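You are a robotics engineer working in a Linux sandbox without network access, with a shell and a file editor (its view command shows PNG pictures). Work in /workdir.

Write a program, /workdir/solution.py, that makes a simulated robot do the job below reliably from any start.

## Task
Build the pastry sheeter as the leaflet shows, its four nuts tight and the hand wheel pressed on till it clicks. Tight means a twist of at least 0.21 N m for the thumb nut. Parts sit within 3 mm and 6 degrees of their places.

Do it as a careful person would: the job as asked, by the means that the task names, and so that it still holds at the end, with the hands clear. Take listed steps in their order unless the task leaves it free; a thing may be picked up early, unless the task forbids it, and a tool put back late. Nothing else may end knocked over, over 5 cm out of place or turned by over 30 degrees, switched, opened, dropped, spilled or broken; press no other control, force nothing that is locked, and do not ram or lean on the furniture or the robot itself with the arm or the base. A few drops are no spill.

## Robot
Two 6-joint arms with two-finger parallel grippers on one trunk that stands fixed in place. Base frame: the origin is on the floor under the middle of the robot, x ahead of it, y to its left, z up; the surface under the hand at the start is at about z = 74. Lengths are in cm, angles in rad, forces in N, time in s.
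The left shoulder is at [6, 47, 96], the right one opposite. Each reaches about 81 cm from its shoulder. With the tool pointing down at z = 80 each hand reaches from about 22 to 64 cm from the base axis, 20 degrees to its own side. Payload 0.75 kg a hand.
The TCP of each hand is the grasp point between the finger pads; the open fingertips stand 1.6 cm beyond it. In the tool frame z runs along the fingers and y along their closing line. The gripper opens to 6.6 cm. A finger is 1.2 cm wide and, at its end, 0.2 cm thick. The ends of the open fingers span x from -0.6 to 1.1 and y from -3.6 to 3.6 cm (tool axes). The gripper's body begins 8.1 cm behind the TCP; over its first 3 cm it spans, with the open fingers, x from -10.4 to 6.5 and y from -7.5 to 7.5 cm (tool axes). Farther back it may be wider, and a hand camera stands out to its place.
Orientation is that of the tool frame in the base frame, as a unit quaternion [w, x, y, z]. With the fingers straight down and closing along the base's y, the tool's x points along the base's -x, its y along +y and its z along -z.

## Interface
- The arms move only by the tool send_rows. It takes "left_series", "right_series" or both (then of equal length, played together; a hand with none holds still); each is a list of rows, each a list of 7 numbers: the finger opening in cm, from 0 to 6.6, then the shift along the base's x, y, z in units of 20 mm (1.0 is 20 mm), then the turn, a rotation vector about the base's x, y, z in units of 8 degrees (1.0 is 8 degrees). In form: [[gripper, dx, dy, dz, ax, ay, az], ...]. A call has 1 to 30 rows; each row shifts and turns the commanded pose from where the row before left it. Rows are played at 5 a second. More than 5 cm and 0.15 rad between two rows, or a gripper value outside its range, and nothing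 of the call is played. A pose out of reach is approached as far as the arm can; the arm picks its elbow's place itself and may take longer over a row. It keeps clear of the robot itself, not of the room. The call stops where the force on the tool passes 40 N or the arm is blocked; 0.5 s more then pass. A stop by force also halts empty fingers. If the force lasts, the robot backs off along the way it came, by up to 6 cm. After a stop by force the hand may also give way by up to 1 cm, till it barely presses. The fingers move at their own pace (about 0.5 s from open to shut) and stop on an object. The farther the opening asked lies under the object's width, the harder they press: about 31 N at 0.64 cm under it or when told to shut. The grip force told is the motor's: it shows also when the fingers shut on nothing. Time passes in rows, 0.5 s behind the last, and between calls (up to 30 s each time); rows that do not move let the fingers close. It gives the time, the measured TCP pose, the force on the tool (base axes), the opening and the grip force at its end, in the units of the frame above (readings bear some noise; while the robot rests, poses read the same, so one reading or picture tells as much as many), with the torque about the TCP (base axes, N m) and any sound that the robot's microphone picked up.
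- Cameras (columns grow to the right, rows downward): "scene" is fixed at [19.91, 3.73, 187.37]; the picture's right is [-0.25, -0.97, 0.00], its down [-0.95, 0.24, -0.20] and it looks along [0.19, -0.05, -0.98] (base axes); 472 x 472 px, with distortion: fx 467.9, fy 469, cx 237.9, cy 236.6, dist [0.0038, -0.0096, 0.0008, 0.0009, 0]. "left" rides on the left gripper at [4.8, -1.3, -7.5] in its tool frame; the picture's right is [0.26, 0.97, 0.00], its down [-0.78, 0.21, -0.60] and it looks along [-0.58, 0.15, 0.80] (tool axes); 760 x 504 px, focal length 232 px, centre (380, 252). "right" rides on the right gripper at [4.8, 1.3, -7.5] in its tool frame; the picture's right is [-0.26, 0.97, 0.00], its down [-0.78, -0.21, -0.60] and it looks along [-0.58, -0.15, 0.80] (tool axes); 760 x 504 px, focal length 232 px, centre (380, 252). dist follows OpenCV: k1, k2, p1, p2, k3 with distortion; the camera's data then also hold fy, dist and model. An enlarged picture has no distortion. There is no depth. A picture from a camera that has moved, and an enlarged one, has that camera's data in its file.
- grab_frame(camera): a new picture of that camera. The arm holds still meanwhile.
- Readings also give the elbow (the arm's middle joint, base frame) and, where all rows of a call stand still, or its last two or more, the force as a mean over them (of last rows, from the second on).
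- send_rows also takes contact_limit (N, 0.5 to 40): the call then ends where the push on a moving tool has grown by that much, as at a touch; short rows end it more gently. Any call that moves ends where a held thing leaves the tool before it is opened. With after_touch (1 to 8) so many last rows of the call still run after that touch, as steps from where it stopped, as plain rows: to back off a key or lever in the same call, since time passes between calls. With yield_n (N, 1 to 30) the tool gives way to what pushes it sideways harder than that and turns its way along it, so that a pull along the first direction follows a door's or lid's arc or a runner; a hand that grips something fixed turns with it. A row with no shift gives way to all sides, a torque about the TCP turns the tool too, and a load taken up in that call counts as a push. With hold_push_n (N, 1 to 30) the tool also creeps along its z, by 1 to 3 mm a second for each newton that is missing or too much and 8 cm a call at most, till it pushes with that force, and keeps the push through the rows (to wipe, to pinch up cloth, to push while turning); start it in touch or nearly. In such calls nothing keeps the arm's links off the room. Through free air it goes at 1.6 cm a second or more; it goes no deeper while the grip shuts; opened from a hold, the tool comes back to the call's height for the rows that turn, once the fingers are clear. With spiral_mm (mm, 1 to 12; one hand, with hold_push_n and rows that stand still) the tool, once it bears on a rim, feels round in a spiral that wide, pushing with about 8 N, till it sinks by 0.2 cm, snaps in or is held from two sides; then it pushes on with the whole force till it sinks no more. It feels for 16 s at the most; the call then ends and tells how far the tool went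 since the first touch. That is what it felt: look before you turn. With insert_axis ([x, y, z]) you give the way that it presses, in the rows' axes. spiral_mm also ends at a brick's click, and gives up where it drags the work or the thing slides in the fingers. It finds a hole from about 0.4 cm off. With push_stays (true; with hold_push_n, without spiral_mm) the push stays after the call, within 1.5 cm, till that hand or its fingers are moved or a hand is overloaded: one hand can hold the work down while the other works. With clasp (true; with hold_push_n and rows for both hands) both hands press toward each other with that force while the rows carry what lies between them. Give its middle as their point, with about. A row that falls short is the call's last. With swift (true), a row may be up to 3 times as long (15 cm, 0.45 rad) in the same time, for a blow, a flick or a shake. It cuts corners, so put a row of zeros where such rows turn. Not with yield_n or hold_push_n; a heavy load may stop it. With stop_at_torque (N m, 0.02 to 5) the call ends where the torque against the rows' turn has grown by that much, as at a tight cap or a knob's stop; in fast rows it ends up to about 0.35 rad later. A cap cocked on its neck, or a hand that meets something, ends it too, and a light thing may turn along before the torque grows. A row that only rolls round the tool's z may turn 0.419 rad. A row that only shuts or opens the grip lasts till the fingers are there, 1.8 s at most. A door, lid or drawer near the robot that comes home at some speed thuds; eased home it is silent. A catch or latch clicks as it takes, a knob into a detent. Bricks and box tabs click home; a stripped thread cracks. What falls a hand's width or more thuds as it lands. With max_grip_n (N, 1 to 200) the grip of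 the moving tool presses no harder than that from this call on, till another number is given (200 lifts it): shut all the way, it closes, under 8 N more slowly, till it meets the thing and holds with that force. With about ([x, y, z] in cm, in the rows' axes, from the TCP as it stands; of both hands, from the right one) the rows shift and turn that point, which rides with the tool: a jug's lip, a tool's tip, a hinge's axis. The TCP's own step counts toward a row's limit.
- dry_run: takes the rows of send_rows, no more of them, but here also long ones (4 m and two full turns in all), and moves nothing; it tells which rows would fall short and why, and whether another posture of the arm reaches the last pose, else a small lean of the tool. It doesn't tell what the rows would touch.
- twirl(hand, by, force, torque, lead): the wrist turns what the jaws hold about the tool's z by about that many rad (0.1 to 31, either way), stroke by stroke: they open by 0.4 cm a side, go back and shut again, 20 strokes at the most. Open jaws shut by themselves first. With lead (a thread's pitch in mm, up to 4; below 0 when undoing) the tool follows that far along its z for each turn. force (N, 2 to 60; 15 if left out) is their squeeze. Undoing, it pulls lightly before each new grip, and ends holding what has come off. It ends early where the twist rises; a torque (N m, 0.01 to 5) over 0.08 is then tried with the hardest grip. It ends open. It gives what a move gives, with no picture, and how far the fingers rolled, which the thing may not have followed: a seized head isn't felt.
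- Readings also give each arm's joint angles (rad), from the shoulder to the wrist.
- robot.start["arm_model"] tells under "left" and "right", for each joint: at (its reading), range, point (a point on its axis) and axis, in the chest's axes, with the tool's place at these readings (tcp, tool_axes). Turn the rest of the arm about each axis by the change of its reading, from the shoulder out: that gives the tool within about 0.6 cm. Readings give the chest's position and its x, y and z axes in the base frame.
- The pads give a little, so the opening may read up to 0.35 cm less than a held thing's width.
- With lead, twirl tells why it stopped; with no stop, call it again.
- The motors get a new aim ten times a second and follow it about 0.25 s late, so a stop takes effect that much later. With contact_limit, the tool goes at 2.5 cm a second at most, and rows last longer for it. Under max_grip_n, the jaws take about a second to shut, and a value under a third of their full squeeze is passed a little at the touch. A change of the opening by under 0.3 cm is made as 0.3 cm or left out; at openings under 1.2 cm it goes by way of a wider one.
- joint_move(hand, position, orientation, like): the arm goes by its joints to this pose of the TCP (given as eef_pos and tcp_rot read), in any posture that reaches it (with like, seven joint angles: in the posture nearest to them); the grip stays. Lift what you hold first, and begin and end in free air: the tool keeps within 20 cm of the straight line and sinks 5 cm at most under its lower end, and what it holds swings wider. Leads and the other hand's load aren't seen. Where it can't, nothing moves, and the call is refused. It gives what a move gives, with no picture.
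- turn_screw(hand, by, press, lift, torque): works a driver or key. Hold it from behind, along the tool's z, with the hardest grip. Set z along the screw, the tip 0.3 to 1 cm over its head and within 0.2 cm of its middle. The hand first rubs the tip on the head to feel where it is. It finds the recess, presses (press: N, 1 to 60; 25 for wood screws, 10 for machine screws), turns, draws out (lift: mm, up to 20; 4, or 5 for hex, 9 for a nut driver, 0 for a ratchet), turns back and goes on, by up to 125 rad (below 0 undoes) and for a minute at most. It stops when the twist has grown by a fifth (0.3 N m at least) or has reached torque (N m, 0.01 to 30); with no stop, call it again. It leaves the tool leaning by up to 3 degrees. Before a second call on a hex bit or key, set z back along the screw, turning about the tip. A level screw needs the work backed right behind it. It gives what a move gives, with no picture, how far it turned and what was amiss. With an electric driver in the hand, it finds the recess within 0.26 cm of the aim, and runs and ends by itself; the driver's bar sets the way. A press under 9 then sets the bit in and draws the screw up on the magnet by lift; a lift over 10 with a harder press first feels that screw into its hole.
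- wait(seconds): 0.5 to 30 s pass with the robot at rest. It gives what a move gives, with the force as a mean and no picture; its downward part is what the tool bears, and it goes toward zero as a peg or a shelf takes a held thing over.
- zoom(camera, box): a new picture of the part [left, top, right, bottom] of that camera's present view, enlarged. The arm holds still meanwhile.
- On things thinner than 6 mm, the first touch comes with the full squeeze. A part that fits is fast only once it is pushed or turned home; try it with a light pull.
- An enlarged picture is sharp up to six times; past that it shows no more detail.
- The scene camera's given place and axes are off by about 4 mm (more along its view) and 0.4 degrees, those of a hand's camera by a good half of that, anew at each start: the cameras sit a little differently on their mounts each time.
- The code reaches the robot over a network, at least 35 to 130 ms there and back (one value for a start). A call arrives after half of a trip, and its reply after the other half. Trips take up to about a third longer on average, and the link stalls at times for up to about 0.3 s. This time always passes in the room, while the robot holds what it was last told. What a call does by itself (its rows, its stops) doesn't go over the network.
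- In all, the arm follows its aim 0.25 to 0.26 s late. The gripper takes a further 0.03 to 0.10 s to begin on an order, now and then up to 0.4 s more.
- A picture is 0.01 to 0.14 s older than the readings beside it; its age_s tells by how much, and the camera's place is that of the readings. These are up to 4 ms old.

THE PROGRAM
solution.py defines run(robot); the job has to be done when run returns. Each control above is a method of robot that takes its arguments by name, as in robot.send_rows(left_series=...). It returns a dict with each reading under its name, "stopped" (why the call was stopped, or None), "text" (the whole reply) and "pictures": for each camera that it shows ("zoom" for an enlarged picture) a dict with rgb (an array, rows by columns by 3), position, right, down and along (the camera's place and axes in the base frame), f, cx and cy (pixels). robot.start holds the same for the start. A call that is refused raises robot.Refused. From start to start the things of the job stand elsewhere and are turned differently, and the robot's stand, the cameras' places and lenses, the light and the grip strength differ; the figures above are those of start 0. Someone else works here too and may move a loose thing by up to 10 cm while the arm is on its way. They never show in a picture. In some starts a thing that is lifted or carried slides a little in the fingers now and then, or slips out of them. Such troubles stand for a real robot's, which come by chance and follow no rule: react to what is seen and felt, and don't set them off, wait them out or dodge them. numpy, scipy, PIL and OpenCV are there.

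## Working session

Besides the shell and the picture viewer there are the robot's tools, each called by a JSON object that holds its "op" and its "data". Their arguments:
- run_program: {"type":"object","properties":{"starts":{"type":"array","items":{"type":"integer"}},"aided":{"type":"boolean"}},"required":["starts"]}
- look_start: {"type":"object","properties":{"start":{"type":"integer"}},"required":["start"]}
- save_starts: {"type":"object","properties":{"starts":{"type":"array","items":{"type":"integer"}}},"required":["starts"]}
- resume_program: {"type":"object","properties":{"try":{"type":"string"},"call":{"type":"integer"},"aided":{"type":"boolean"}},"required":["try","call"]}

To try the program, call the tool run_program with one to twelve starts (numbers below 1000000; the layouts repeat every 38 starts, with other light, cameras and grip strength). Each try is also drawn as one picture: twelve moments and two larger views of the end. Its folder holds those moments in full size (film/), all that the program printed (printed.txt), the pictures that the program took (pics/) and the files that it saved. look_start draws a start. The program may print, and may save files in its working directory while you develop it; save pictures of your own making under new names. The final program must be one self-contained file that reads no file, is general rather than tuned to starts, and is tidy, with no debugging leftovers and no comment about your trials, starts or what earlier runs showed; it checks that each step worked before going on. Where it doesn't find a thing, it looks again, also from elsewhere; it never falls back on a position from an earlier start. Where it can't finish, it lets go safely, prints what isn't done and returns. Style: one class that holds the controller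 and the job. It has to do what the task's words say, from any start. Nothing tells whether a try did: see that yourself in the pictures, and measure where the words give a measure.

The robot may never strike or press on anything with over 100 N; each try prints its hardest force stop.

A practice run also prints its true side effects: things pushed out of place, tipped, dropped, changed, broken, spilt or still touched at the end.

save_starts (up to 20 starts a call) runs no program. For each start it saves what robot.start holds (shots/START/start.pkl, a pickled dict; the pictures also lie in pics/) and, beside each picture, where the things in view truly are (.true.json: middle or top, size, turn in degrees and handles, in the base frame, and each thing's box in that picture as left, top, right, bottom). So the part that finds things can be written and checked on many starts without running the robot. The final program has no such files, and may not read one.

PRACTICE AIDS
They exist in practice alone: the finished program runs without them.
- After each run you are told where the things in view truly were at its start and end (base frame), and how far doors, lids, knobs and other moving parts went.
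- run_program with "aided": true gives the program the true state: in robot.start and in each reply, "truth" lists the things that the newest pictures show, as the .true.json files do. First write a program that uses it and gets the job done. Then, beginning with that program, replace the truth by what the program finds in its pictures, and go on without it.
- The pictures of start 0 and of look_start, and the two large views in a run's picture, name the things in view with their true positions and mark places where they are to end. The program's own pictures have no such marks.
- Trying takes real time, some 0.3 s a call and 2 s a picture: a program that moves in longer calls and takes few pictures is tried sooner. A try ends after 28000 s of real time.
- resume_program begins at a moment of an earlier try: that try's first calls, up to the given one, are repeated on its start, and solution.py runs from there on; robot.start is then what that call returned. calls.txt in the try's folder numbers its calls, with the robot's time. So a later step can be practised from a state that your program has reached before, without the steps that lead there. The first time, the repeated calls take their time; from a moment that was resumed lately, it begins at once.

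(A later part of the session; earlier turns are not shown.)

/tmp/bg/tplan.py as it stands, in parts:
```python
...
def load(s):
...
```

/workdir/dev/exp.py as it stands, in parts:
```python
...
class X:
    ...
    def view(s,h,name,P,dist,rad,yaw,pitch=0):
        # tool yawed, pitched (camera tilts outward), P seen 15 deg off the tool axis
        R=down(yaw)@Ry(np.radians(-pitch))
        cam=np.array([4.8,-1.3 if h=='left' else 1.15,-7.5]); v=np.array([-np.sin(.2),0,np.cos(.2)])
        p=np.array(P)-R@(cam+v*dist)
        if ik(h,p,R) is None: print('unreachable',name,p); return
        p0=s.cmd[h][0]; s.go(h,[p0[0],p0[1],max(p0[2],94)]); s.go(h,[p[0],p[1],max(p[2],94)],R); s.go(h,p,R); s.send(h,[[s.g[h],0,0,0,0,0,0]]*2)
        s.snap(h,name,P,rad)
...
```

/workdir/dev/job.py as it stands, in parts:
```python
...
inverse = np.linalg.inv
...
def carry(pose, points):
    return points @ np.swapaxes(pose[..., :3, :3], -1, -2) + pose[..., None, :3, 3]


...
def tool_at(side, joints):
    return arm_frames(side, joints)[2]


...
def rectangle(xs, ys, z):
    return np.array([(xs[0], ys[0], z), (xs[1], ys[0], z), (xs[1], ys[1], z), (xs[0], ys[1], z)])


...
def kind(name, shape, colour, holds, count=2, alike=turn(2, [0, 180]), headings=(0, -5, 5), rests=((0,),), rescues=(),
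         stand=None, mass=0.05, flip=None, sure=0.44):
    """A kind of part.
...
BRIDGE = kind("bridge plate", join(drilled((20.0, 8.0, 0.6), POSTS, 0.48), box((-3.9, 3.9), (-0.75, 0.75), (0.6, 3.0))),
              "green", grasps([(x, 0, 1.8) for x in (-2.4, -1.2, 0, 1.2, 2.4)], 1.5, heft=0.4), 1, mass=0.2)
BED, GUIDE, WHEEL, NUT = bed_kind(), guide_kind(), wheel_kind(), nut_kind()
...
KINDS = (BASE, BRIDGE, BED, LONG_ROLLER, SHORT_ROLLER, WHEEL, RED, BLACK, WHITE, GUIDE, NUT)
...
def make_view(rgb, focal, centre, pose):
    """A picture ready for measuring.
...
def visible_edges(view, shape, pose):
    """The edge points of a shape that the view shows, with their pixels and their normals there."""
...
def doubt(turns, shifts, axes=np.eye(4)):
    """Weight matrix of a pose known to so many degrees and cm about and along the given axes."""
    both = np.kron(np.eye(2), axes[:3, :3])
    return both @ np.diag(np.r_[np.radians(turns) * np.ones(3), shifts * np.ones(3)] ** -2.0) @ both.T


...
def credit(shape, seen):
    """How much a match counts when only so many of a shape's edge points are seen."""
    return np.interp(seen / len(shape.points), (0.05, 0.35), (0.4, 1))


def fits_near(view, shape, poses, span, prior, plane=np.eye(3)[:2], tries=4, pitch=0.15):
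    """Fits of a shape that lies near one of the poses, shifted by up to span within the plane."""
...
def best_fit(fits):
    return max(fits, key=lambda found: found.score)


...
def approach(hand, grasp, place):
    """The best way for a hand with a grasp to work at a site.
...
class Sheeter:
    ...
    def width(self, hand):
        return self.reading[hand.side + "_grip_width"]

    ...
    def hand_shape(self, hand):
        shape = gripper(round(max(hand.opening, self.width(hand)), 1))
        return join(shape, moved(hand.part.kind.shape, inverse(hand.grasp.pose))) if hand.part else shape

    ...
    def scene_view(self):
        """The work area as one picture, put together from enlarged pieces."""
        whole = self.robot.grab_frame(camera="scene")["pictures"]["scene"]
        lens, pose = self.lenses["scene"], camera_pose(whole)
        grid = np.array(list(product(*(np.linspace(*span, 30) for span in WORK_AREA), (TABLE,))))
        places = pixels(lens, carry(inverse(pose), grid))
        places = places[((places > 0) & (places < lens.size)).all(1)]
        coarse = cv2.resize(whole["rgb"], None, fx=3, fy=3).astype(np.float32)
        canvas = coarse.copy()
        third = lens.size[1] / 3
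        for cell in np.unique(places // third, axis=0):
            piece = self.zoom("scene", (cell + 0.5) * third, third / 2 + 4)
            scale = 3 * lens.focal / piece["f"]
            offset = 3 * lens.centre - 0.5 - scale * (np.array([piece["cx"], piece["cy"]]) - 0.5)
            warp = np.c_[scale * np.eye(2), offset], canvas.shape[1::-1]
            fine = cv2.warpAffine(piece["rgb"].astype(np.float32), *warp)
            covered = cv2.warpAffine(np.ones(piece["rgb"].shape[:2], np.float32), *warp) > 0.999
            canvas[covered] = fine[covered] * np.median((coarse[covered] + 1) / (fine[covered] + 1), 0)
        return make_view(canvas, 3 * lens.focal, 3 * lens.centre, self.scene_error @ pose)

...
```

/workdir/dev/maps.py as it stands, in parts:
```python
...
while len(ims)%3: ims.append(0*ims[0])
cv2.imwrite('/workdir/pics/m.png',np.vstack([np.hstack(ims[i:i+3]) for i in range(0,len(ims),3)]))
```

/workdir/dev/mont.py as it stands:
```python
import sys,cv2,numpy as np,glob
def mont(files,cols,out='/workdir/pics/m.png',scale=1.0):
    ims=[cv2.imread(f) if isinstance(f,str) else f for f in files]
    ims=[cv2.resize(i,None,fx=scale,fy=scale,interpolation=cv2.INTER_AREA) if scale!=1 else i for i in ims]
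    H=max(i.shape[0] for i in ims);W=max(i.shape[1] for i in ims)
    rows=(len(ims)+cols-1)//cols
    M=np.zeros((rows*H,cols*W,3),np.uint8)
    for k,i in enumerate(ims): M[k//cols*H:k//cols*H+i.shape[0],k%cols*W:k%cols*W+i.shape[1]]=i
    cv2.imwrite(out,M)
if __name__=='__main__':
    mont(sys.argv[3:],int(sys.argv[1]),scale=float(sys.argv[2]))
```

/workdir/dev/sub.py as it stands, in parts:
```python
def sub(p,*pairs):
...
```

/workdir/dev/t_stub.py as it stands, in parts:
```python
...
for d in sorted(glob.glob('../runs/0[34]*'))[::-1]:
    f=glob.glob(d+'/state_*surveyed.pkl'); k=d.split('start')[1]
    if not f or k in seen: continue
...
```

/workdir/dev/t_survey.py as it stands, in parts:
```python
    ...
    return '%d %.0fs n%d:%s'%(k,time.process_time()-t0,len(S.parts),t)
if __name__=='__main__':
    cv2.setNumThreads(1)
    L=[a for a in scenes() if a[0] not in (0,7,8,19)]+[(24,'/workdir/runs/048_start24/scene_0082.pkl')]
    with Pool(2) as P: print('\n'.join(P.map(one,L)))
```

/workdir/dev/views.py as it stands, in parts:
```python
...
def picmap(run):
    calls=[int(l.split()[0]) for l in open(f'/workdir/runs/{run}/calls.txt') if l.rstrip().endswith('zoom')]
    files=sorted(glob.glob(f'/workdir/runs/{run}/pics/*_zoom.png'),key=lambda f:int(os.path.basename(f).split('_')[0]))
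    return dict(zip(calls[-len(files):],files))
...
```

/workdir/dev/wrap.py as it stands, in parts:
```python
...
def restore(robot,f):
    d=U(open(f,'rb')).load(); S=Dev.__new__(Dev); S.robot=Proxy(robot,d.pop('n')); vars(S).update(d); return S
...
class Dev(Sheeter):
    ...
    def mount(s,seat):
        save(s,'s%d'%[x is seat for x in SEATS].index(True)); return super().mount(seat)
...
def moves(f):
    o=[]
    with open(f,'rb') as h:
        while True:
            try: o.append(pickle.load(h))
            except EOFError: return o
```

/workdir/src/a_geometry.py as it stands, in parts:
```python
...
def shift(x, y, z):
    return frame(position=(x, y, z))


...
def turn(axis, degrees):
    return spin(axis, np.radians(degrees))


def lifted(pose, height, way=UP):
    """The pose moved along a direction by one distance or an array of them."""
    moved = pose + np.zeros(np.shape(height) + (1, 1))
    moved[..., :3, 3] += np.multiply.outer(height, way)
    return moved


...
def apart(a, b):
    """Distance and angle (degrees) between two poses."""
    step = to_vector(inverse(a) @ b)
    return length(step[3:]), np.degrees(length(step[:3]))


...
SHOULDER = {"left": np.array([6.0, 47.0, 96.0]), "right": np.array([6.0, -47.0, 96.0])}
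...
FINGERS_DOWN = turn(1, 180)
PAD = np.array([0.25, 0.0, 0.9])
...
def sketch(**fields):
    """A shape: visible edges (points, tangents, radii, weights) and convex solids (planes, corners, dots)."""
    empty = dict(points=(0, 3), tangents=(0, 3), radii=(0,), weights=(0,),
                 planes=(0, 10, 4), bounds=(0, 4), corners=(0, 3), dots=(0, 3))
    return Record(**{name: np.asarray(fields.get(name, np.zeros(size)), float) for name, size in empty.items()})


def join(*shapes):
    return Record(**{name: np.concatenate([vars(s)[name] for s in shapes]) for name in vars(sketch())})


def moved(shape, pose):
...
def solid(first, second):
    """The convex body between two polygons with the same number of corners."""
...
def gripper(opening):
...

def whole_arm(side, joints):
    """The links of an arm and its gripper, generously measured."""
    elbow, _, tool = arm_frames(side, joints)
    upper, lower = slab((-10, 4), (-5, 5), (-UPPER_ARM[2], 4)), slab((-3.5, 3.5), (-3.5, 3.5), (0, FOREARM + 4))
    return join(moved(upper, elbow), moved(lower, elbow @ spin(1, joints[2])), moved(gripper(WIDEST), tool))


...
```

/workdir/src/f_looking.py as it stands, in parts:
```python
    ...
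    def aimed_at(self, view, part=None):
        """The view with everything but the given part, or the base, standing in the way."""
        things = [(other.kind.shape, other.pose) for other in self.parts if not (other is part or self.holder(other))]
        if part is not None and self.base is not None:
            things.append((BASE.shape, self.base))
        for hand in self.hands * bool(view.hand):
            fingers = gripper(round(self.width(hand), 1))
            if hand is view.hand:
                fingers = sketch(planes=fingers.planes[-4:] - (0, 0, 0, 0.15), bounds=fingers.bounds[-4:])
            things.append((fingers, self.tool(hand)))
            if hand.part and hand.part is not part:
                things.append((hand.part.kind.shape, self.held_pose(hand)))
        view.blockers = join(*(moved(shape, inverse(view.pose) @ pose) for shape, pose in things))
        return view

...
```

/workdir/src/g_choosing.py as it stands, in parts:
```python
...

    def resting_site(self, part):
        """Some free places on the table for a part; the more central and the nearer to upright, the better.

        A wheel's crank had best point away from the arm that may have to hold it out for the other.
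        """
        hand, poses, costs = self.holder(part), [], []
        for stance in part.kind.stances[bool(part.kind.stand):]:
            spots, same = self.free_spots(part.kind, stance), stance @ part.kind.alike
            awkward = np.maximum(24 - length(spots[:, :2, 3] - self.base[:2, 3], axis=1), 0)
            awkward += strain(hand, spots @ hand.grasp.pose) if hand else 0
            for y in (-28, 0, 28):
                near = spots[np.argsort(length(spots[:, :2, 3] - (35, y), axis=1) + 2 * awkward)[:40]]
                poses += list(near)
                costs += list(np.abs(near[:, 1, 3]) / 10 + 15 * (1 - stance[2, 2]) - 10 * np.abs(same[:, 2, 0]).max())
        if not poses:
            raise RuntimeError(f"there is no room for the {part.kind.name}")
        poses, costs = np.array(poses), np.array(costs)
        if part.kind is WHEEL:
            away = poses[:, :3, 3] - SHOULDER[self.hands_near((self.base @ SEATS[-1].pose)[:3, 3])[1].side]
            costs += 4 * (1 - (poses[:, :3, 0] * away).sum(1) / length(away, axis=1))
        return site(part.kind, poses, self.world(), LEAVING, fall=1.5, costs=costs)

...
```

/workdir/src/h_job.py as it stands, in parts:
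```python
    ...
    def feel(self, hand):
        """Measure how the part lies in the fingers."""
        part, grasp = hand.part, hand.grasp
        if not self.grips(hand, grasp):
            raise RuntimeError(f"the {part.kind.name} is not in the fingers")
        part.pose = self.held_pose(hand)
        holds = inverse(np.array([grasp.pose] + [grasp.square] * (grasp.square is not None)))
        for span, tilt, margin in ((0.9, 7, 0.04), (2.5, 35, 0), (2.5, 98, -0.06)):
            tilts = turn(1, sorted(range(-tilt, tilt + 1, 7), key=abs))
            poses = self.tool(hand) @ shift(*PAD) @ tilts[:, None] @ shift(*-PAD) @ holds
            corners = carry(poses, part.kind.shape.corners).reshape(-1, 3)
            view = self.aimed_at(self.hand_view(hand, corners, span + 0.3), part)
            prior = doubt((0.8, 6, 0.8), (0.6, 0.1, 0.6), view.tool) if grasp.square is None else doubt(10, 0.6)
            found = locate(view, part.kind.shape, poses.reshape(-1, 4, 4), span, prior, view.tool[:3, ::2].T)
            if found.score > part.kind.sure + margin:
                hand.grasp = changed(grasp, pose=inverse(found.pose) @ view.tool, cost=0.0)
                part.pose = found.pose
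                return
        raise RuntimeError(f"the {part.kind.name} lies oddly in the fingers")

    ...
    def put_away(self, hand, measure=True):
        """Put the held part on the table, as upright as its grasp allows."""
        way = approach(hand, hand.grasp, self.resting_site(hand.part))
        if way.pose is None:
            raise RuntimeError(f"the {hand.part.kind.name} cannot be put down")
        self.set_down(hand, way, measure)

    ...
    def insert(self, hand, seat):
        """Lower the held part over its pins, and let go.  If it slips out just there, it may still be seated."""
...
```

```bash
cd /workdir/dev && export OMP_NUM_THREADS=1 OPENBLAS_NUM_THREADS=1 && ls ../runs/051_start9/pics | grep png | tail -12 | tr '\n' ' '; ls ../runs/051_start23/pics | grep png | wc -l; grep -c "zoom\|grab" ../runs/051_start23/calls.txt; cat > t_fing.py <<'E'
from wrap import *
import glob
def pic(run,call):
    L=[l.split() for l in open(run+'/calls.txt')]; idx=[int(l[0]) for l in L if l[3] in('zoom','grab_frame')].index(call)
    F=sorted((f for f in glob.glob(run+'/pics/*.png') if not os.path.basename(f).startswith('000')),key=lambda f:int(os.path.basename(f).split('_')[0]))
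    f=F[idx]; return f,cv2.imread(f),json.load(open(f[:-3]+'json'))
class R: start=None; Refused=KeyError
def mountof(run,side):
    S=restore(R,glob.glob(run+'/state_*surveyed.pkl')[0]); h=[h for h in S.hands if h.side==side][0]; return h.mount@h.skew
def fingers(w):
    half=w/2; out=[]
    for sign in (1,-1):
        root=sign*(half+.35),sign*(half+2.75); tip=rectangle((-.4,.9),(sign*half,sign*(half+.22)),1.6)
        out+=[np.r_[tip,rectangle((-2.4,2.6),root,-4)],np.r_[rectangle((-2.8,2.8),root,-4),rectangle((-2.8,2.8),root,-7.4)]]
    return out
CASES=[('051_start9',189,'right',1.29),('051_start23',725,'left',2.6),('051_start23',734,'left',1.28),('051_start23',676,'right',2.29)]
if __name__=='__main__':
  T=[]
  for run,call,side,w in CASES:
    run='/workdir/runs/'+run; f,im,j=pic(run,call); M=mountof(run,side); print(f,j['f'],M[:3,3].round(2))
    im=(255*(im/255.)**.6).astype(np.uint8)
    for C,col in zip(fingers(w),[(0,255,0),(255,255,0)]*2):
        for a,b in [(i,i+4) for i in range(4)]+[(i+o,(i+1)%4+o) for i in range(4) for o in (0,4)]:
            P=carry(inverse(M),np.linspace(C[a],C[b],40)); P=P[P[:,2]>.3]
            if len(P): cv2.polylines(im,[np.int32(P[:,:2]/P[:,2:]*j['f']+(j['cx'],j['cy']))],False,col,1,cv2.LINE_AA)
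    T.append(im)
  cv2.imwrite('/workdir/pics/m.png',np.vstack([np.hstack(T[:2]),np.hstack(T[2:])]))
E
python3 t_fing.py
```

```text
275_zoom.png 276_zoom.png 277_zoom.png 278_zoom.png 279_zoom.png 280_zoom.png 281_zoom.png 282_zoom.png 283_zoom.png 284_zoom.png 285_zoom.png 286_zoom.png 286
283
/workdir/runs/051_start9/pics/218_zoom.png 626.6 [ 4.84  1.75 -7.66]
/workdir/runs/051_start23/pics/778_zoom.png 647.3 [ 5.32 -1.26 -8.05]
/workdir/runs/051_start23/pics/787_zoom.png 648.7 [ 5.32 -1.26 -8.05]
/workdir/runs/051_start23/pics/728_zoom.png 457.9 [ 4.48  1.04 -7.39]
```

View /workdir/pics/m.png

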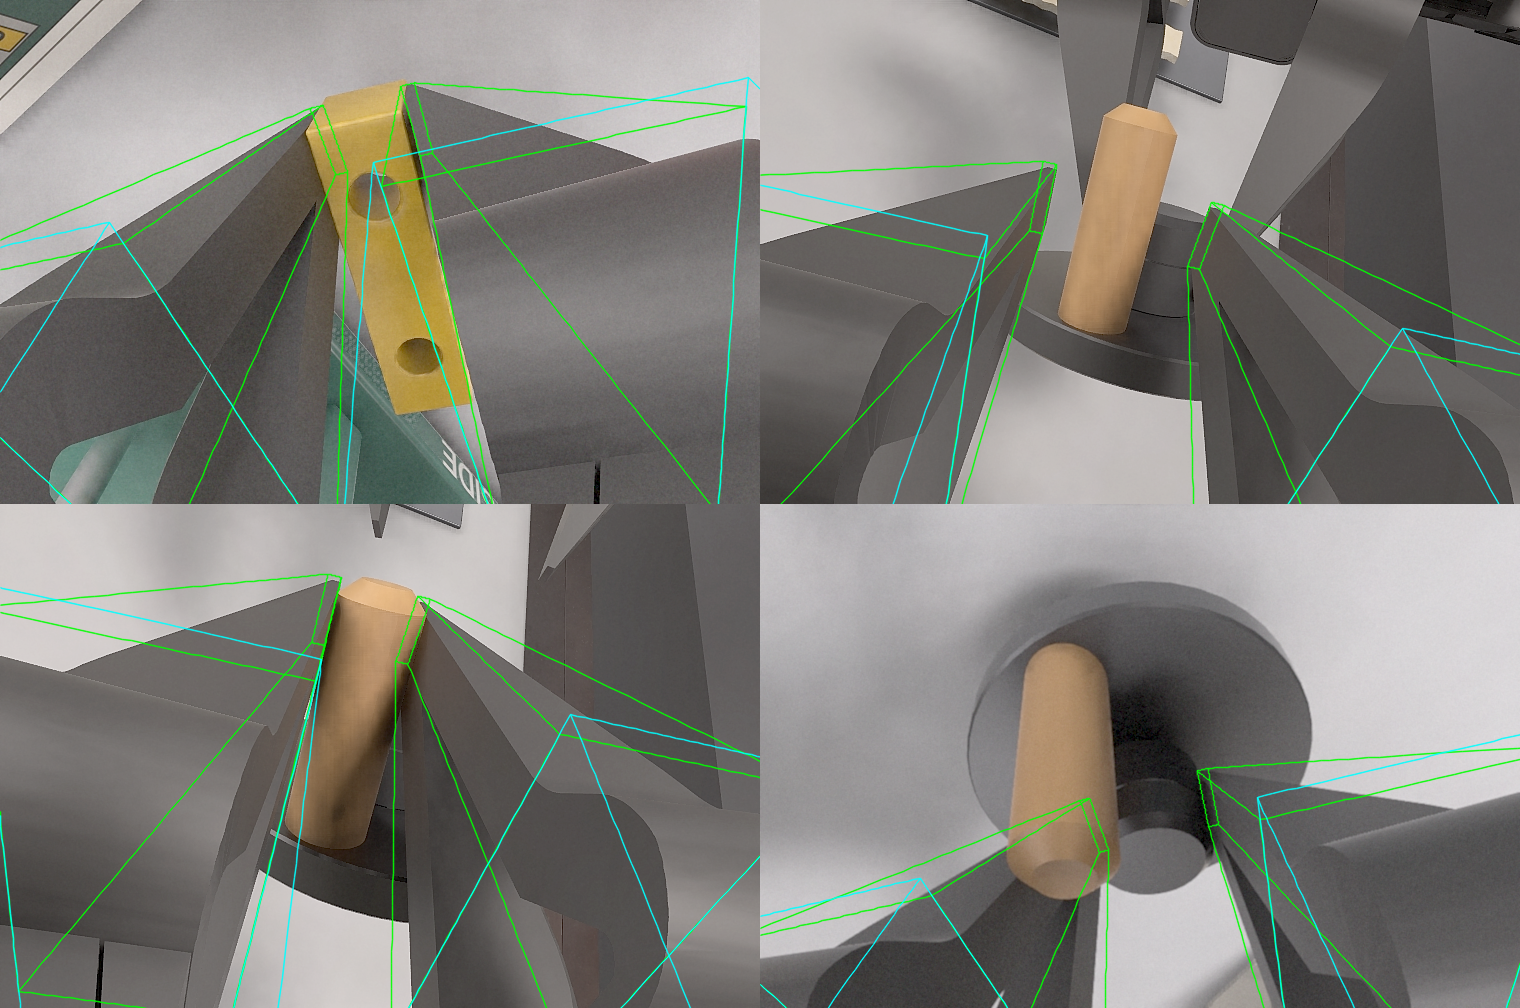

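```bash
cd /workdir && awk '($1>=128 && $1<=190) || ($2>=128 && $2<=190)' runs/051_start3/log.txt | cut -c1-150 | head -40; cd dev; python3 -c "
from wrap import *
for m in moves('/workdir/runs/051_start3/moves.pkl'):
    if m['n'] in (145,146,179,180,181): print(m['n'],m['who'],len(m['aims']),*(tool_at(m['side'],q)[:3,3].round(1) for q in (m['q0'],m['q'],m['aims'][-1])),m['F'])
"; cd ..; python3 dev/mont.py 2 0.7 $(ls runs/051_start3/ov/01[4-8]*feel.jpg | tail -3) runs/051_start3/ov/0232_make_out.jpg
```

```text
    128 check_seated dough bed sc 0.82 n 208 mm[-0.4  0.3 -0.1] deg[ 0.4 -0.2  0.1]
128 m3 plan dough bed 0s cost 4.6 left +0.0/+0 
    133 sight dough bed sc 0.74 n 208 mm[ 0.3 -0.3  0.6] deg[-0.1 -0.3 -0.1]
    134 slide [2.  0.2 2.3] F[ 4. -1.  5.] d51.6
    135 sight dough bed sc 0.69 n 195 mm[-0.  -0.1 -0.3] deg[-0.1  0.  -0. ]
    137 settle 2 mm[-0.9 -0.1  0.1] deg[-0.2  0.2  0.1]
    138 slide [-0.8  0.3 -0.1] F[ 4. -1.  5.] d51.5
    141 settle 3 mm[ 0.6  0.3 -0.1] deg[-0.1  0.1  0.1]
    142 slide [ 0.4 -0.7  1.6] F[-5.  2.  5.] d51.5
    143 shut 5.73
    144 slide [-0.1  0.1 -1. ] F[ -0.  -1. -10.] d51.6
    145 feel dough bed sc 0.60 n 173 mm[-0.1 -0.5  0.1] deg[0.2 0.2 0.1]
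145 m4 plan dough bed 0s cost 0.3 left -0.0/+0 
   STOP 146 send_rows stopped in row 4 (left hand): the held thing left the tool; the commanded pose is now the measured o
146 m4 RECOVER [0.0, 6.6]
    148 slide [ 3.2 -1.2  9.5] F[ 1. -1. -9.] d54.4
161 m4 survey dobe(55,32)r0
161 m4 plan dough bed 0s cost 1.9 left +0.0/+0 
    164 sight dough bed sc 0.74 n 154 mm[-20.4   3.5  -2.2] deg[-0.9 -0.3 -1.2]
    164 MAKE_OUT dough bed r3 sc 0.78= n 154 at [54.8 29.5 74.9] up 1/90 1s
164 m4 plan dough bed 0s cost 4.6 left +0.0/+0 
    166 sight dough bed sc 0.73 n 205 mm[ 0.1  0.1 -0.1] deg[ 0.4 -0.1  0.1]
    167 slide [ 0.2  1.2 -0.5] F[ 1. -1.  6.] d51.7
    168 sight dough bed sc 0.67 n 192 mm[-0.3 -0.1  0.2] deg[-0.2  0.  -0. ]
    169 settle 1 mm[-0.9 -0.5 -0.5] deg[-0.3  0.   0.1]
    170 slide [-0.4 -0.2  0.4] F[ 4. -1.  5.] d51.6
    175 settle 5 mm[-1.4  3.1  1.7] deg[-0.7 -0.5  0.1]
    176 slide [ 1.3 -0.8  1.2] F[-16.   5.   6.] d51.6
    177 shut 5.73
    178 slide [ 0.3 -0.  -0.8] F[  0.   1. -11.] d51.7
    179 feel dough bed sc 0.59 n 173 mm[-0.  -1.9  0.6] deg[0.7 0.4 0.3]
179 m4 plan dough bed 0s cost 0.3 left -0.1/+0 
   STOP 181 send_rows stopped in row 11 (left hand): the held thing left the tool; the commanded pose is now the measured 
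    184 check_seated dough bed sc 0.35 n 197 mm[-0.4  5.3  4.7] deg[-1.3 -1.   0.2]
    189 check_seated dough bed sc 0.24 n 227 mm[ 4.9 -1.4 -0.2] deg[3.7 2.7 2.9]
189 m4 RECOVER [6.39, 6.6]
146 ['follow', 'travel', 'line_up', 'insert'] 6 [54.5 29.9 79.6] [54.7 29.8 88.8] [54.8 29.8 95.1] [3.6, -1.5, 1.5]
180 ['follow', 'travel', 'line_up', 'insert'] 6 [54.9 29.7 79.7] [55.1 29.7 92.1] [55.2 29.6 95.1] [1.4, -0.6, -9.5]
181 ['follow', 'travel', 'line_up', 'insert'] 11 [55.1 29.7 92.1] [36.8  2.9 92.1] [36.7  2.6 92.9] [-0.8, 0.1, -0.8]
```

View /workdir/pics/m.png

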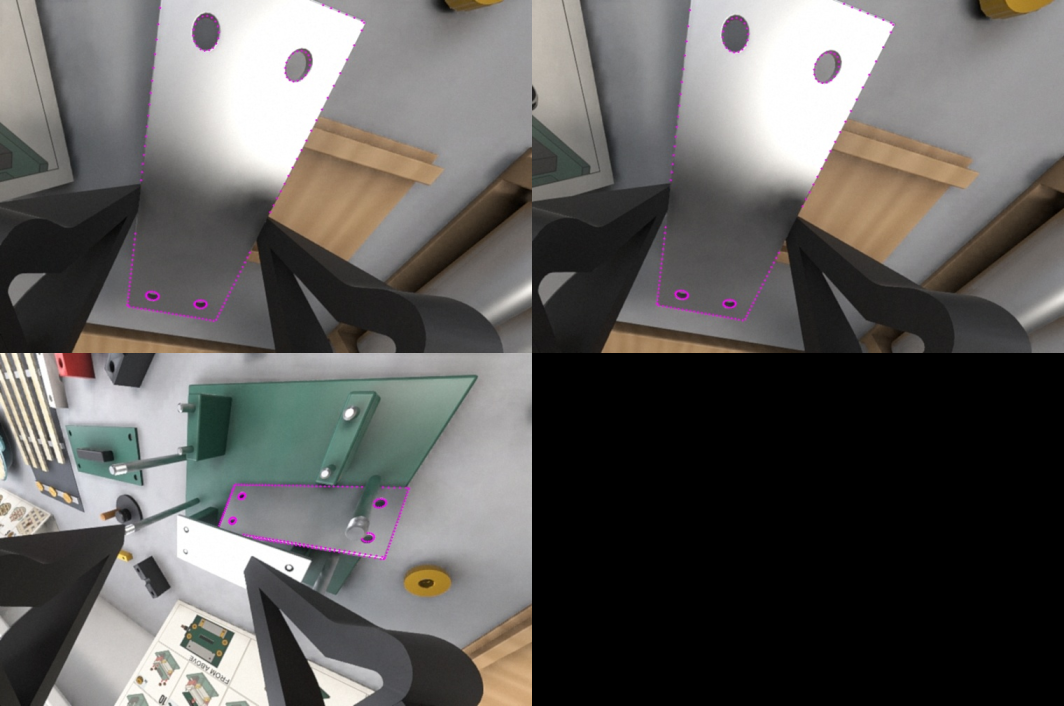

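```bash
cd /workdir && cat > /tmp/e.py <<'E'
import sys; sys.path.insert(0,'/workdir/dev')
from sub import sub
sub('a_geometry.py',
('''def whole_arm(side, joints):''','''def own_fingers(opening):
    """The fingers as they stand in the view of their hand's camera."""
    return join(*(solid(rectangle((-0.5, 1.0), sign * (opening / 2 + np.array([-0.1, 0.35])), 1.7),
                        rectangle((-3.6, 3.6), sign * (opening / 2 + np.array([0.85, 4.2])), -7.4))
                  for sign in (1, -1)))


def whole_arm(side, joints):'''))
sub('f_looking.py',
('''            fingers = gripper(round(self.width(hand), 1))
            if hand is view.hand:
                fingers = sketch(planes=fingers.planes[-4:] - (0, 0, 0, 0.15), bounds=fingers.bounds[-4:])
''','''            fingers = (own_fingers if hand is view.hand else gripper)(round(self.width(hand), 1))
'''))
sub('h_job.py',
('''            if found.score > part.kind.sure + margin:
''','''            if span < 1 and len(visible_edges(view, part.kind.shape, part.pose).points) < 30:
                return
            if found.score > part.kind.sure + margin and found.seen > 25:
'''),
('''        """Measure how the part lies in the fingers."""''','''        """Measure how the part lies in the fingers, unless they hide it."""'''),
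('''        """Put the held part on the table, as upright as its grasp allows."""
        way = approach(hand, hand.grasp, self.resting_site(hand.part))
        if way.pose is None:
''','''        """Put the held part on the table, as upright as its grasp allows, or else just as it hangs."""
        way = approach(hand, hand.grasp, self.resting_site(hand.part))
        if way.pose is None:
            tool = lifted(FINGERS_DOWN, self.hand_shape(hand).corners[:, 2].max() + 0.2)
            way = approach(hand, hand.grasp, self.resting_site(hand.part, [tool @ inverse(hand.grasp.pose)]))
            measure = False
        if way.pose is None:
'''))
sub('g_choosing.py',
("def resting_site(self, part):","def resting_site(self, part, stances=()):"),
("for stance in part.kind.stances[bool(part.kind.stand):]:\n            spots, same","for stance in stances or part.kind.stances[bool(part.kind.stand):]:\n            spots, same"))
E
python3 /tmp/e.py && ./mk.sh && export OMP_NUM_THREADS=1 OPENBLAS_NUM_THREADS=1 && cd dev && cat > t_fing2.py <<'E'
from t_fing import *
import re
# re-fit all feel pictures of a run with old and new blockers
def old(w):
    g=gripper(round(w,1)); return sketch(planes=g.planes[-4:]-(0,0,0,.15),bounds=g.bounds[-4:])
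rows=[];T=[]
for run in sys.argv[1:]:
    run='/workdir/runs/'+run; M={s:mountof(run,s) for s in SHOULDER}; mv=moves(run+'/moves.pkl'); prev=''; w=0; fresh=False
    for l in open(run+'/log.txt'):
        t=l.split()
        if len(t)>2 and t[1]=='shut': w=float(t[2]); fresh=True
        if len(t)>2 and t[1]=='feel' and fresh:
            fresh=False; n=int(t[0]); m=[m for m in mv if m['n']<n and m['held']][-1]; K=next(k for k in KINDS if k.name==m['held'])
            side=[m for m in mv if m['n']<n and m['who'][:1]==['set_jaws'] and 'pick' in m['who'][1:3]][-1]['side']
            f,im,j=pic(run,n); G=[g for g in K.grasps if abs(g.width-w)<.4 and g.square is None]
            if K is WHEEL and w<2: G=G[-30:]
            poses=inverse(np.array([g.pose for g in G])); out=[]
            for B in (own_fingers(round(w,1)),old(w)):
                v=make_view(im[...,::-1],j['f'],(j['cx'],j['cy']),M[side]); v.blockers=moved(B,inverse(v.pose))
                if not out:
                    F=job.fits_near(v,K.shape,poses,.3,doubt((.8,6,.8),(.6,.1,.6)),np.eye(3)[::2],tries=8); p0=max(F,key=lambda f:f.score*credit(K.shape,f.seen)).pose
                    p0=min(poses,key=lambda p:np.dot(apart(p,p0),(1,.1)))
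                P=shift(*PAD)@turn(1,[0,-7,7])@shift(*-PAD)@p0
                o=best_fit(job.fits_near(v,K.shape,P,.9,doubt((.8,6,.8),(.6,.1,.6)),np.eye(3)[::2])); out.append(o)
                if len(out)==1 and w<1.6 and K is not BRIDGE:
                    I=im.copy()
                    for p in visible_edges(v,K.shape,o.pose).places: cv2.circle(I,np.int32(np.rint(p)),2,(255,0,255),-1)
                    T.append(cv2.resize(I,None,fx=.5,fy=.5,interpolation=cv2.INTER_AREA))
            print(run[-3:],n,side[0],K.name[:9],'new %.2f %d old %.2f %d'%(out[0].score,out[0].seen,out[1].score,out[1].seen),'diff %.1fmm %.1f'%(10*apart(out[0].pose,out[1].pose)[0],apart(out[0].pose,out[1].pose)[1]))
T+= [T[0]*0]*(-len(T)%3); cv2.imwrite('/workdir/pics/m.png',np.vstack([np.hstack(T[i:i+3]) for i in range(0,len(T),3)]))
E
python3 t_fing2.py 051_start9 051_start23 051_start29 2>&1 | paste - - | column -t -s$'\t'
```

```text
bash: column: command not found
```

View /workdir/pics/m.png

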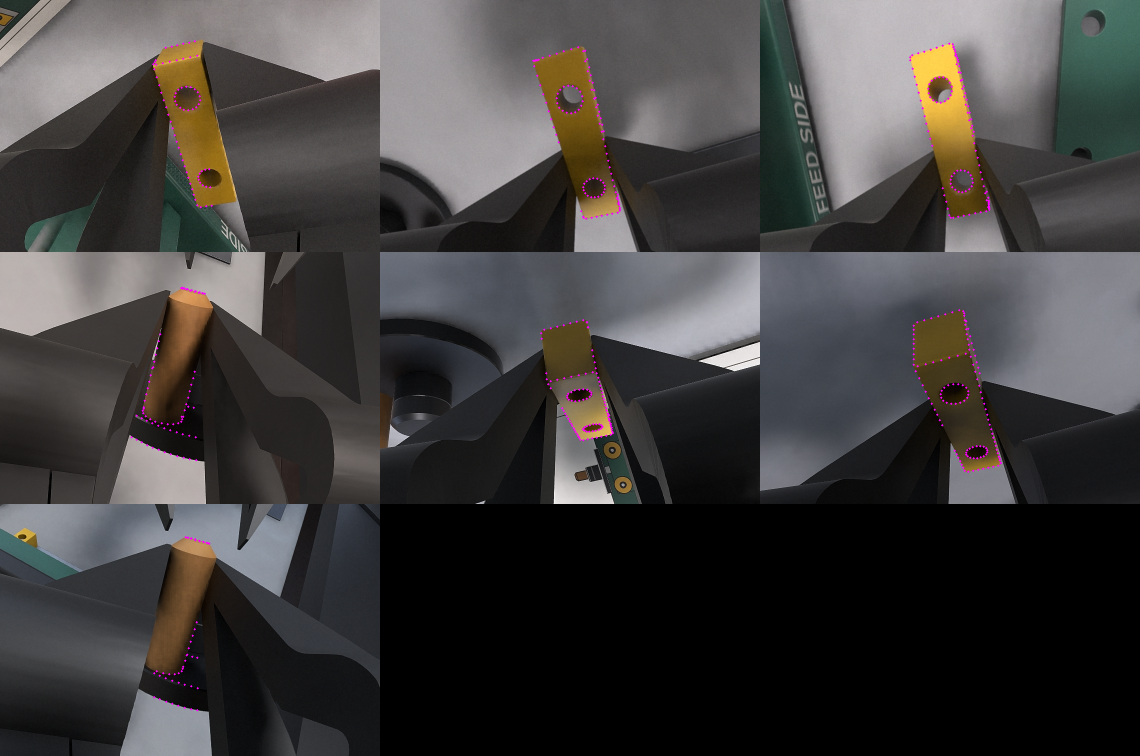

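```bash
cd /workdir && ls && cat mk.sh && cat dev/main_quick.py && cat dev/main_flow.py && cat dev/wrap.py && wc -l src/*.py dev/job.py solution.py && ls runs | tail -12
```

```text
dev
mk.sh
pics
runs
shots
solution.py
src
start0
#!/bin/sh
cat /workdir/src/[a-z]_*.py > /workdir/dev/job.py
import os; os.environ['OMP_NUM_THREADS']=os.environ['OPENBLAS_NUM_THREADS']='1'
import sys; sys.path.insert(0,'/workdir/dev')
from wrap import *
CAP[0]=40
def run(robot):
    s,resumed=begin(robot)
    try:
        s.persist(s.get_ready); s.persist(s.fetch_ahead)
        for seat in SEATS[:17]: s.persist(s.mount,seat)
        CAP[0]=(time.time()-T0)/60+7; s.persist(s.mount,SEATS[17]); s.persist(s.stand_back)
        save(s,'end'); s.log('DONE cpu %.0f'%time.process_time())
    except Exception: traceback.print_exc(file=sys.stdout); s.log('FAILED cpu %.0f'%time.process_time())
import os; os.environ['OMP_NUM_THREADS']=os.environ['OPENBLAS_NUM_THREADS']='1'
import sys; sys.path.insert(0,'/workdir/dev')
from wrap import *
def run(robot):
    s,resumed=begin(robot)
    if resumed: s.get_ready=s.fetch_ahead=lambda:None
    try: s.build(); save(s,'end'); s.log('DONE cpu %.0f'%time.process_time())
    except Exception: traceback.print_exc(file=sys.stdout); s.log('FAILED cpu %.0f'%time.process_time())
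import sys,pickle,time,os,json,traceback,functools; sys.path.insert(0,'/workdir/dev')
import job
from job import *
np.set_printoptions(precision=2,suppress=True,linewidth=220)
CAP=[130]
class Proxy:
    def __init__(s,r,n=0): s.r=r; s.n=n; s.start=r.start; s.Refused=r.Refused; s.fmax=0
    def __getattr__(s,k):
        f=getattr(s.r,k)
        def g(**a):
            if time.time()-T0>60*CAP[0]: print('FAILED time cap'); raise KeyError('cap')
            s.n+=1; o=f(**a)
            if o.get('stopped'): print('   STOP',s.n,k,o['stopped'][:100])
            t=o.get('text','')
            if 'short by' in t and k!='dry_run': print('   SHORT',s.n,t[t.find('(row'):t.find('(row')+90].split('\n')[0])
            for l in t.splitlines():
                if any(w in l.lower() for w in ('sound','heard','click','thud','crack')): print('   HEARD',s.n,l[:150])
            return o
        return g
OBJ=list(KINDS)+list(SEATS)
class P(pickle.Pickler):
    def persistent_id(s,o):
        if isinstance(o,Record):
            for i,x in enumerate(OBJ):
                if x is o: return i
class U(pickle.Unpickler):
    def persistent_load(s,i): return OBJ[i]
def save(S,tag):
    d={k:v for k,v in vars(S).items() if k!='robot'}; d['n']=S.robot.n
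    P(open(f'state_{S.robot.n:04d}_{tag}.pkl','wb')).dump(d)
def restore(robot,f):
    d=U(open(f,'rb')).load(); S=Dev.__new__(Dev); S.robot=Proxy(robot,d.pop('n')); vars(S).update(d); return S
def desc(g):
    z=g.pose[:3,2]; return '%+.1f/%+.0f%s'%(carry(g.pose,PAD[None])[0,0],np.degrees(np.arcsin(np.clip(z[0] if abs(z[1])<.05 else np.hypot(*z[:2]),-1,1))),('*' if g.width==5.4 else '')+('' if g.final else '~'))
def vec(a,b):
    v=to_vector(inverse(a)@b); return 'mm%s deg%s'%((v[3:]*10).round(1),np.degrees(v[:3]).round(1))
def overlay(view,shape,pose,name):
    im=np.ascontiguousarray(view.rgb[:,:,::-1].clip(0,255).astype(np.uint8))
    for p in visible_edges(view,shape,pose).places: cv2.circle(im,(int(round(p[0]*8)),int(round(p[1]*8))),7,(255,0,255),-1,cv2.LINE_AA,3)
    os.makedirs('ov',exist_ok=True); cv2.imwrite(f'ov/{name}.jpg',im)
CUR=[None]; T0=time.time()
_locate=job.locate
def locate_(view,shape,poses,*a,**k):
    f=_locate(view,shape,poses,*a,**k); S=CUR[0]; who=sys._getframe(1).f_code.co_name
    if getattr(view,'hand',None) and who not in('recognise','thread_left'):
        name=next((k.name for k in KINDS if k.shape is shape),'?')
        print('    %d %s %s sc %.2f n %d %s'%(S.robot.n,who,name[:9],f.score,f.seen,vec(poses[0],f.pose)))
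        overlay(view,shape,f.pose,'%04d_%s'%(S.robot.n,who))
        if os.path.exists('/workdir/dev/keepviews'):
            pickle.dump((view.rgb,view.focal,view.centre+.5,view.pose,view.blockers,name,poses,a,k,f.pose),open('ov/%04d.pkl'%S.robot.n,'wb'))
    return f
job.locate=locate_
_tell=job.tell_apart
def tell_(view,part,found):
    p=_tell(view,part,found)
    if apart(p,found.pose)[1]>90: print('    FLIPPED',part.name)
    return p
job.tell_apart=tell_
class Dev(Sheeter):
    def log(s,*a): print('%d m%.0f'%(s.robot.n,(time.time()-T0)/60),*a,flush=True)
    def send(s,hand,aims,**k):
        a0,q0=hand.aim.copy(),s.joints(hand)
        try: super().send(hand,aims,**k)
        finally:
            with open('moves.pkl','ab') as f: pickle.dump(dict(n=s.robot.n,side=hand.side,a0=a0,q0=q0,aims=np.array(aims),q=s.joints(hand),F=s.reading[hand.side+'_wrist_force'],T=s.reading[hand.side+'_wrist_torque'],held=hand.part and hand.part.kind.name,who=[sys._getframe(i).f_code.co_name for i in (1,2,3,4)],t=s.reading['clock']),f)
    def make_out(s,view,part,centre,radius,without=(),rivals=()):
        t=time.process_time(); raw=[(r.pose,r.score) for r in rivals]; f=super().make_out(view,part,centre,radius,without,rivals)
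        print('    %d MAKE_OUT %s r%.0f sc %.2f%s n %d at %s up %.0f/%.0f %.0fs'%(s.robot.n,part.name[:9],radius,f.score,'=' if any(f is r for r in rivals) else '',f.seen,f.pose[:3,3].round(1),*np.degrees(np.arccos(f.pose[2,[2,0]].clip(-1,1))),time.process_time()-t))
        overlay(view,part.shape,f.pose,'%04d_make_out'%s.robot.n)
        pickle.dump((view.rgb,view.focal,view.centre+.5,view.pose,view.blockers,part.name,centre,radius,s.world(without=without)),open('ov/%04d_mo.pkl'%s.robot.n,'wb'))
        return f
    def nudge(s,part):
        a=part.pose[:2,3]; super().nudge(part); s.log('NUDGE',part.kind.name,a,part.pose[:2,3]-a)
    def coax(s,part,seat):
        s.log('NUDGE coax',part.kind.name); super().coax(part,seat)
    def shift_machine(s,f,l):
        s.log('MACHINE sc %.2f'%f.score,vec(s.base,f.pose)); super().shift_machine(f,l)
    def get_ready(s):
        super().get_ready(); save(s,'surveyed')
    def scene_view(s):
        v=super().scene_view(); pickle.dump((v.rgb.clip(0,255).astype(np.uint8),v.focal,v.centre+.5,v.pose),open('scene_%04d.pkl'%s.robot.n,'wb')); return v
    def survey(s):
        before=list(s.parts); super().survey(); s.log('survey',' '.join('%s(%.0f,%.0f)%s'%(p.kind.name[:2]+p.kind.name.split()[-1][:2],*p.pose[:2,3],('?%.0f'%p.doubt if p.doubt else '')+('r%.0f'%np.degrees(np.arccos(min(1,p.pose[2,2]))) if p.stray else '')) for p in s.parts if not p.seat and not any(p is q for q in before)))
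    def adjust(s):
        m=super().adjust(); s._m=m; return m
    def calibrate(s):
        try: super().calibrate()
        finally:
            s.log('calib base',s.base[:2,3],'yaw %.1f'%np.degrees(np.arctan2(*s.base[1::-1,0])),'misfit',getattr(s,'_m',np.zeros(0)).round(1),'scene',s.scene_error[:2,3])
            for h in s.hands: print('   ',h.side,np.degrees(h.offsets),vec(np.eye(4),h.skew))
    def plan(s,parts,seat,**k):
        t=time.process_time(); p=super().plan(parts,seat,**k)
        s.log('plan',seat.kind.name,'%.0fs'%(time.process_time()-t),p and 'cost %.1f %s %s %s'%(p.cost,p.hand.side,desc(p.grasp),'' if not p.meeting else 'via %s %s'%(p.meeting.pose[:3,3].round(),desc(p.meeting.take) if p.meeting.taker else 'table')))
        return p
    def settle(s,hand,goal,*a,**k):
        n=s.robot.n; super().settle(hand,goal,*a,**k); print('    %d settle %d %s'%(s.robot.n,s.robot.n-n,vec(goal,s.tool(hand))))
    def slide(s,hand,goal,*a,**k):
        super().slide(hand,goal,*a,**k)
        if sys._getframe(1).f_code.co_name not in('settle','let_go'): print('    %d slide %s F%s d%.1f'%(s.robot.n,(step_between(goal,s.tool(hand))[3:]*10).round(1),np.round(s.reading[hand.side+'_wrist_force']),joints_for(hand.side,goal)[1]))
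    def set_jaws(s,hand,o,*a):
        super().set_jaws(hand,o,*a)
        if o==0: print('    %d shut %.2f'%(s.robot.n,s.width(hand)))
    def mount(s,seat):
        save(s,'s%d'%[x is seat for x in SEATS].index(True)); return super().mount(seat)
    def seek(s,hand,way,*a):
        t=s.tool(hand); super().seek(hand,way,*a); print('    %d SEEK %s %s'%(s.robot.n,(step_between(t,s.tool(hand))[3:]*10).round(1),np.degrees(step_between(t,s.tool(hand))[:3]).round(1)))
    def thrust(s,hand,f):
        t=s.tool(hand); super().thrust(hand,f); print('    %d SEEK thrust %.0f %s %s'%(s.robot.n,length(f),(step_between(t,s.tool(hand))[3:]*10).round(1),np.degrees(step_between(t,s.tool(hand))[:3]).round(1)))
    def screw(s,stroke,nut,twists,step):
        n=len(twists); r=super().screw(stroke,nut,twists,step)
        print('    %d SCREW %s lean %.0f arc %.1f left %.1f -> %.1f peak %.2f w%.2f |'%(s.robot.n,stroke.hand.side[0],np.degrees(np.arcsin(np.hypot(*stroke.grasp[:2,2]))),stroke.arc,10*(nut.pose[2,3]-86.9),*r,s.width(stroke.hand)),' '.join('%.0f'%(100*t) for t in twists[n:])); return r
    def press_on(s,hand,seat):
        save(s,'press'); super().press_on(hand,seat)
    def tighten(s,nut):
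        save(s,'tighten'); super().tighten(nut)
    def recover(s):
        s.log('RECOVER',[s.width(h) for h in s.hands]); super().recover(); save(s,'rec')
def begin(robot):
    sys.stdout=open("log.txt","w",buffering=1)
    f='/workdir/dev/resume.txt'; path=open(f).read().strip() if os.path.exists(f) else ''
    S=restore(robot,path) if path else Dev(Proxy(robot)); CUR[0]=S; return S,bool(path)
def moves(f):
    o=[]
    with open(f,'rb') as h:
        while True:
            try: o.append(pickle.load(h))
            except EOFError: return o
   308 src/a_geometry.py
   187 src/b_sheeter.py
   401 src/c_vision.py
   253 src/d_planning.py
   225 src/e_motion.py
   329 src/f_looking.py
   102 src/g_choosing.py
   507 src/h_job.py
  2312 dev/job.py
    12 solution.py
  4636 total
049_start33
049_start34
049_start35
049_start36
050_start2
050_start3
050_start37
050_start6
051_start23
051_start29
051_start3
051_start9
```

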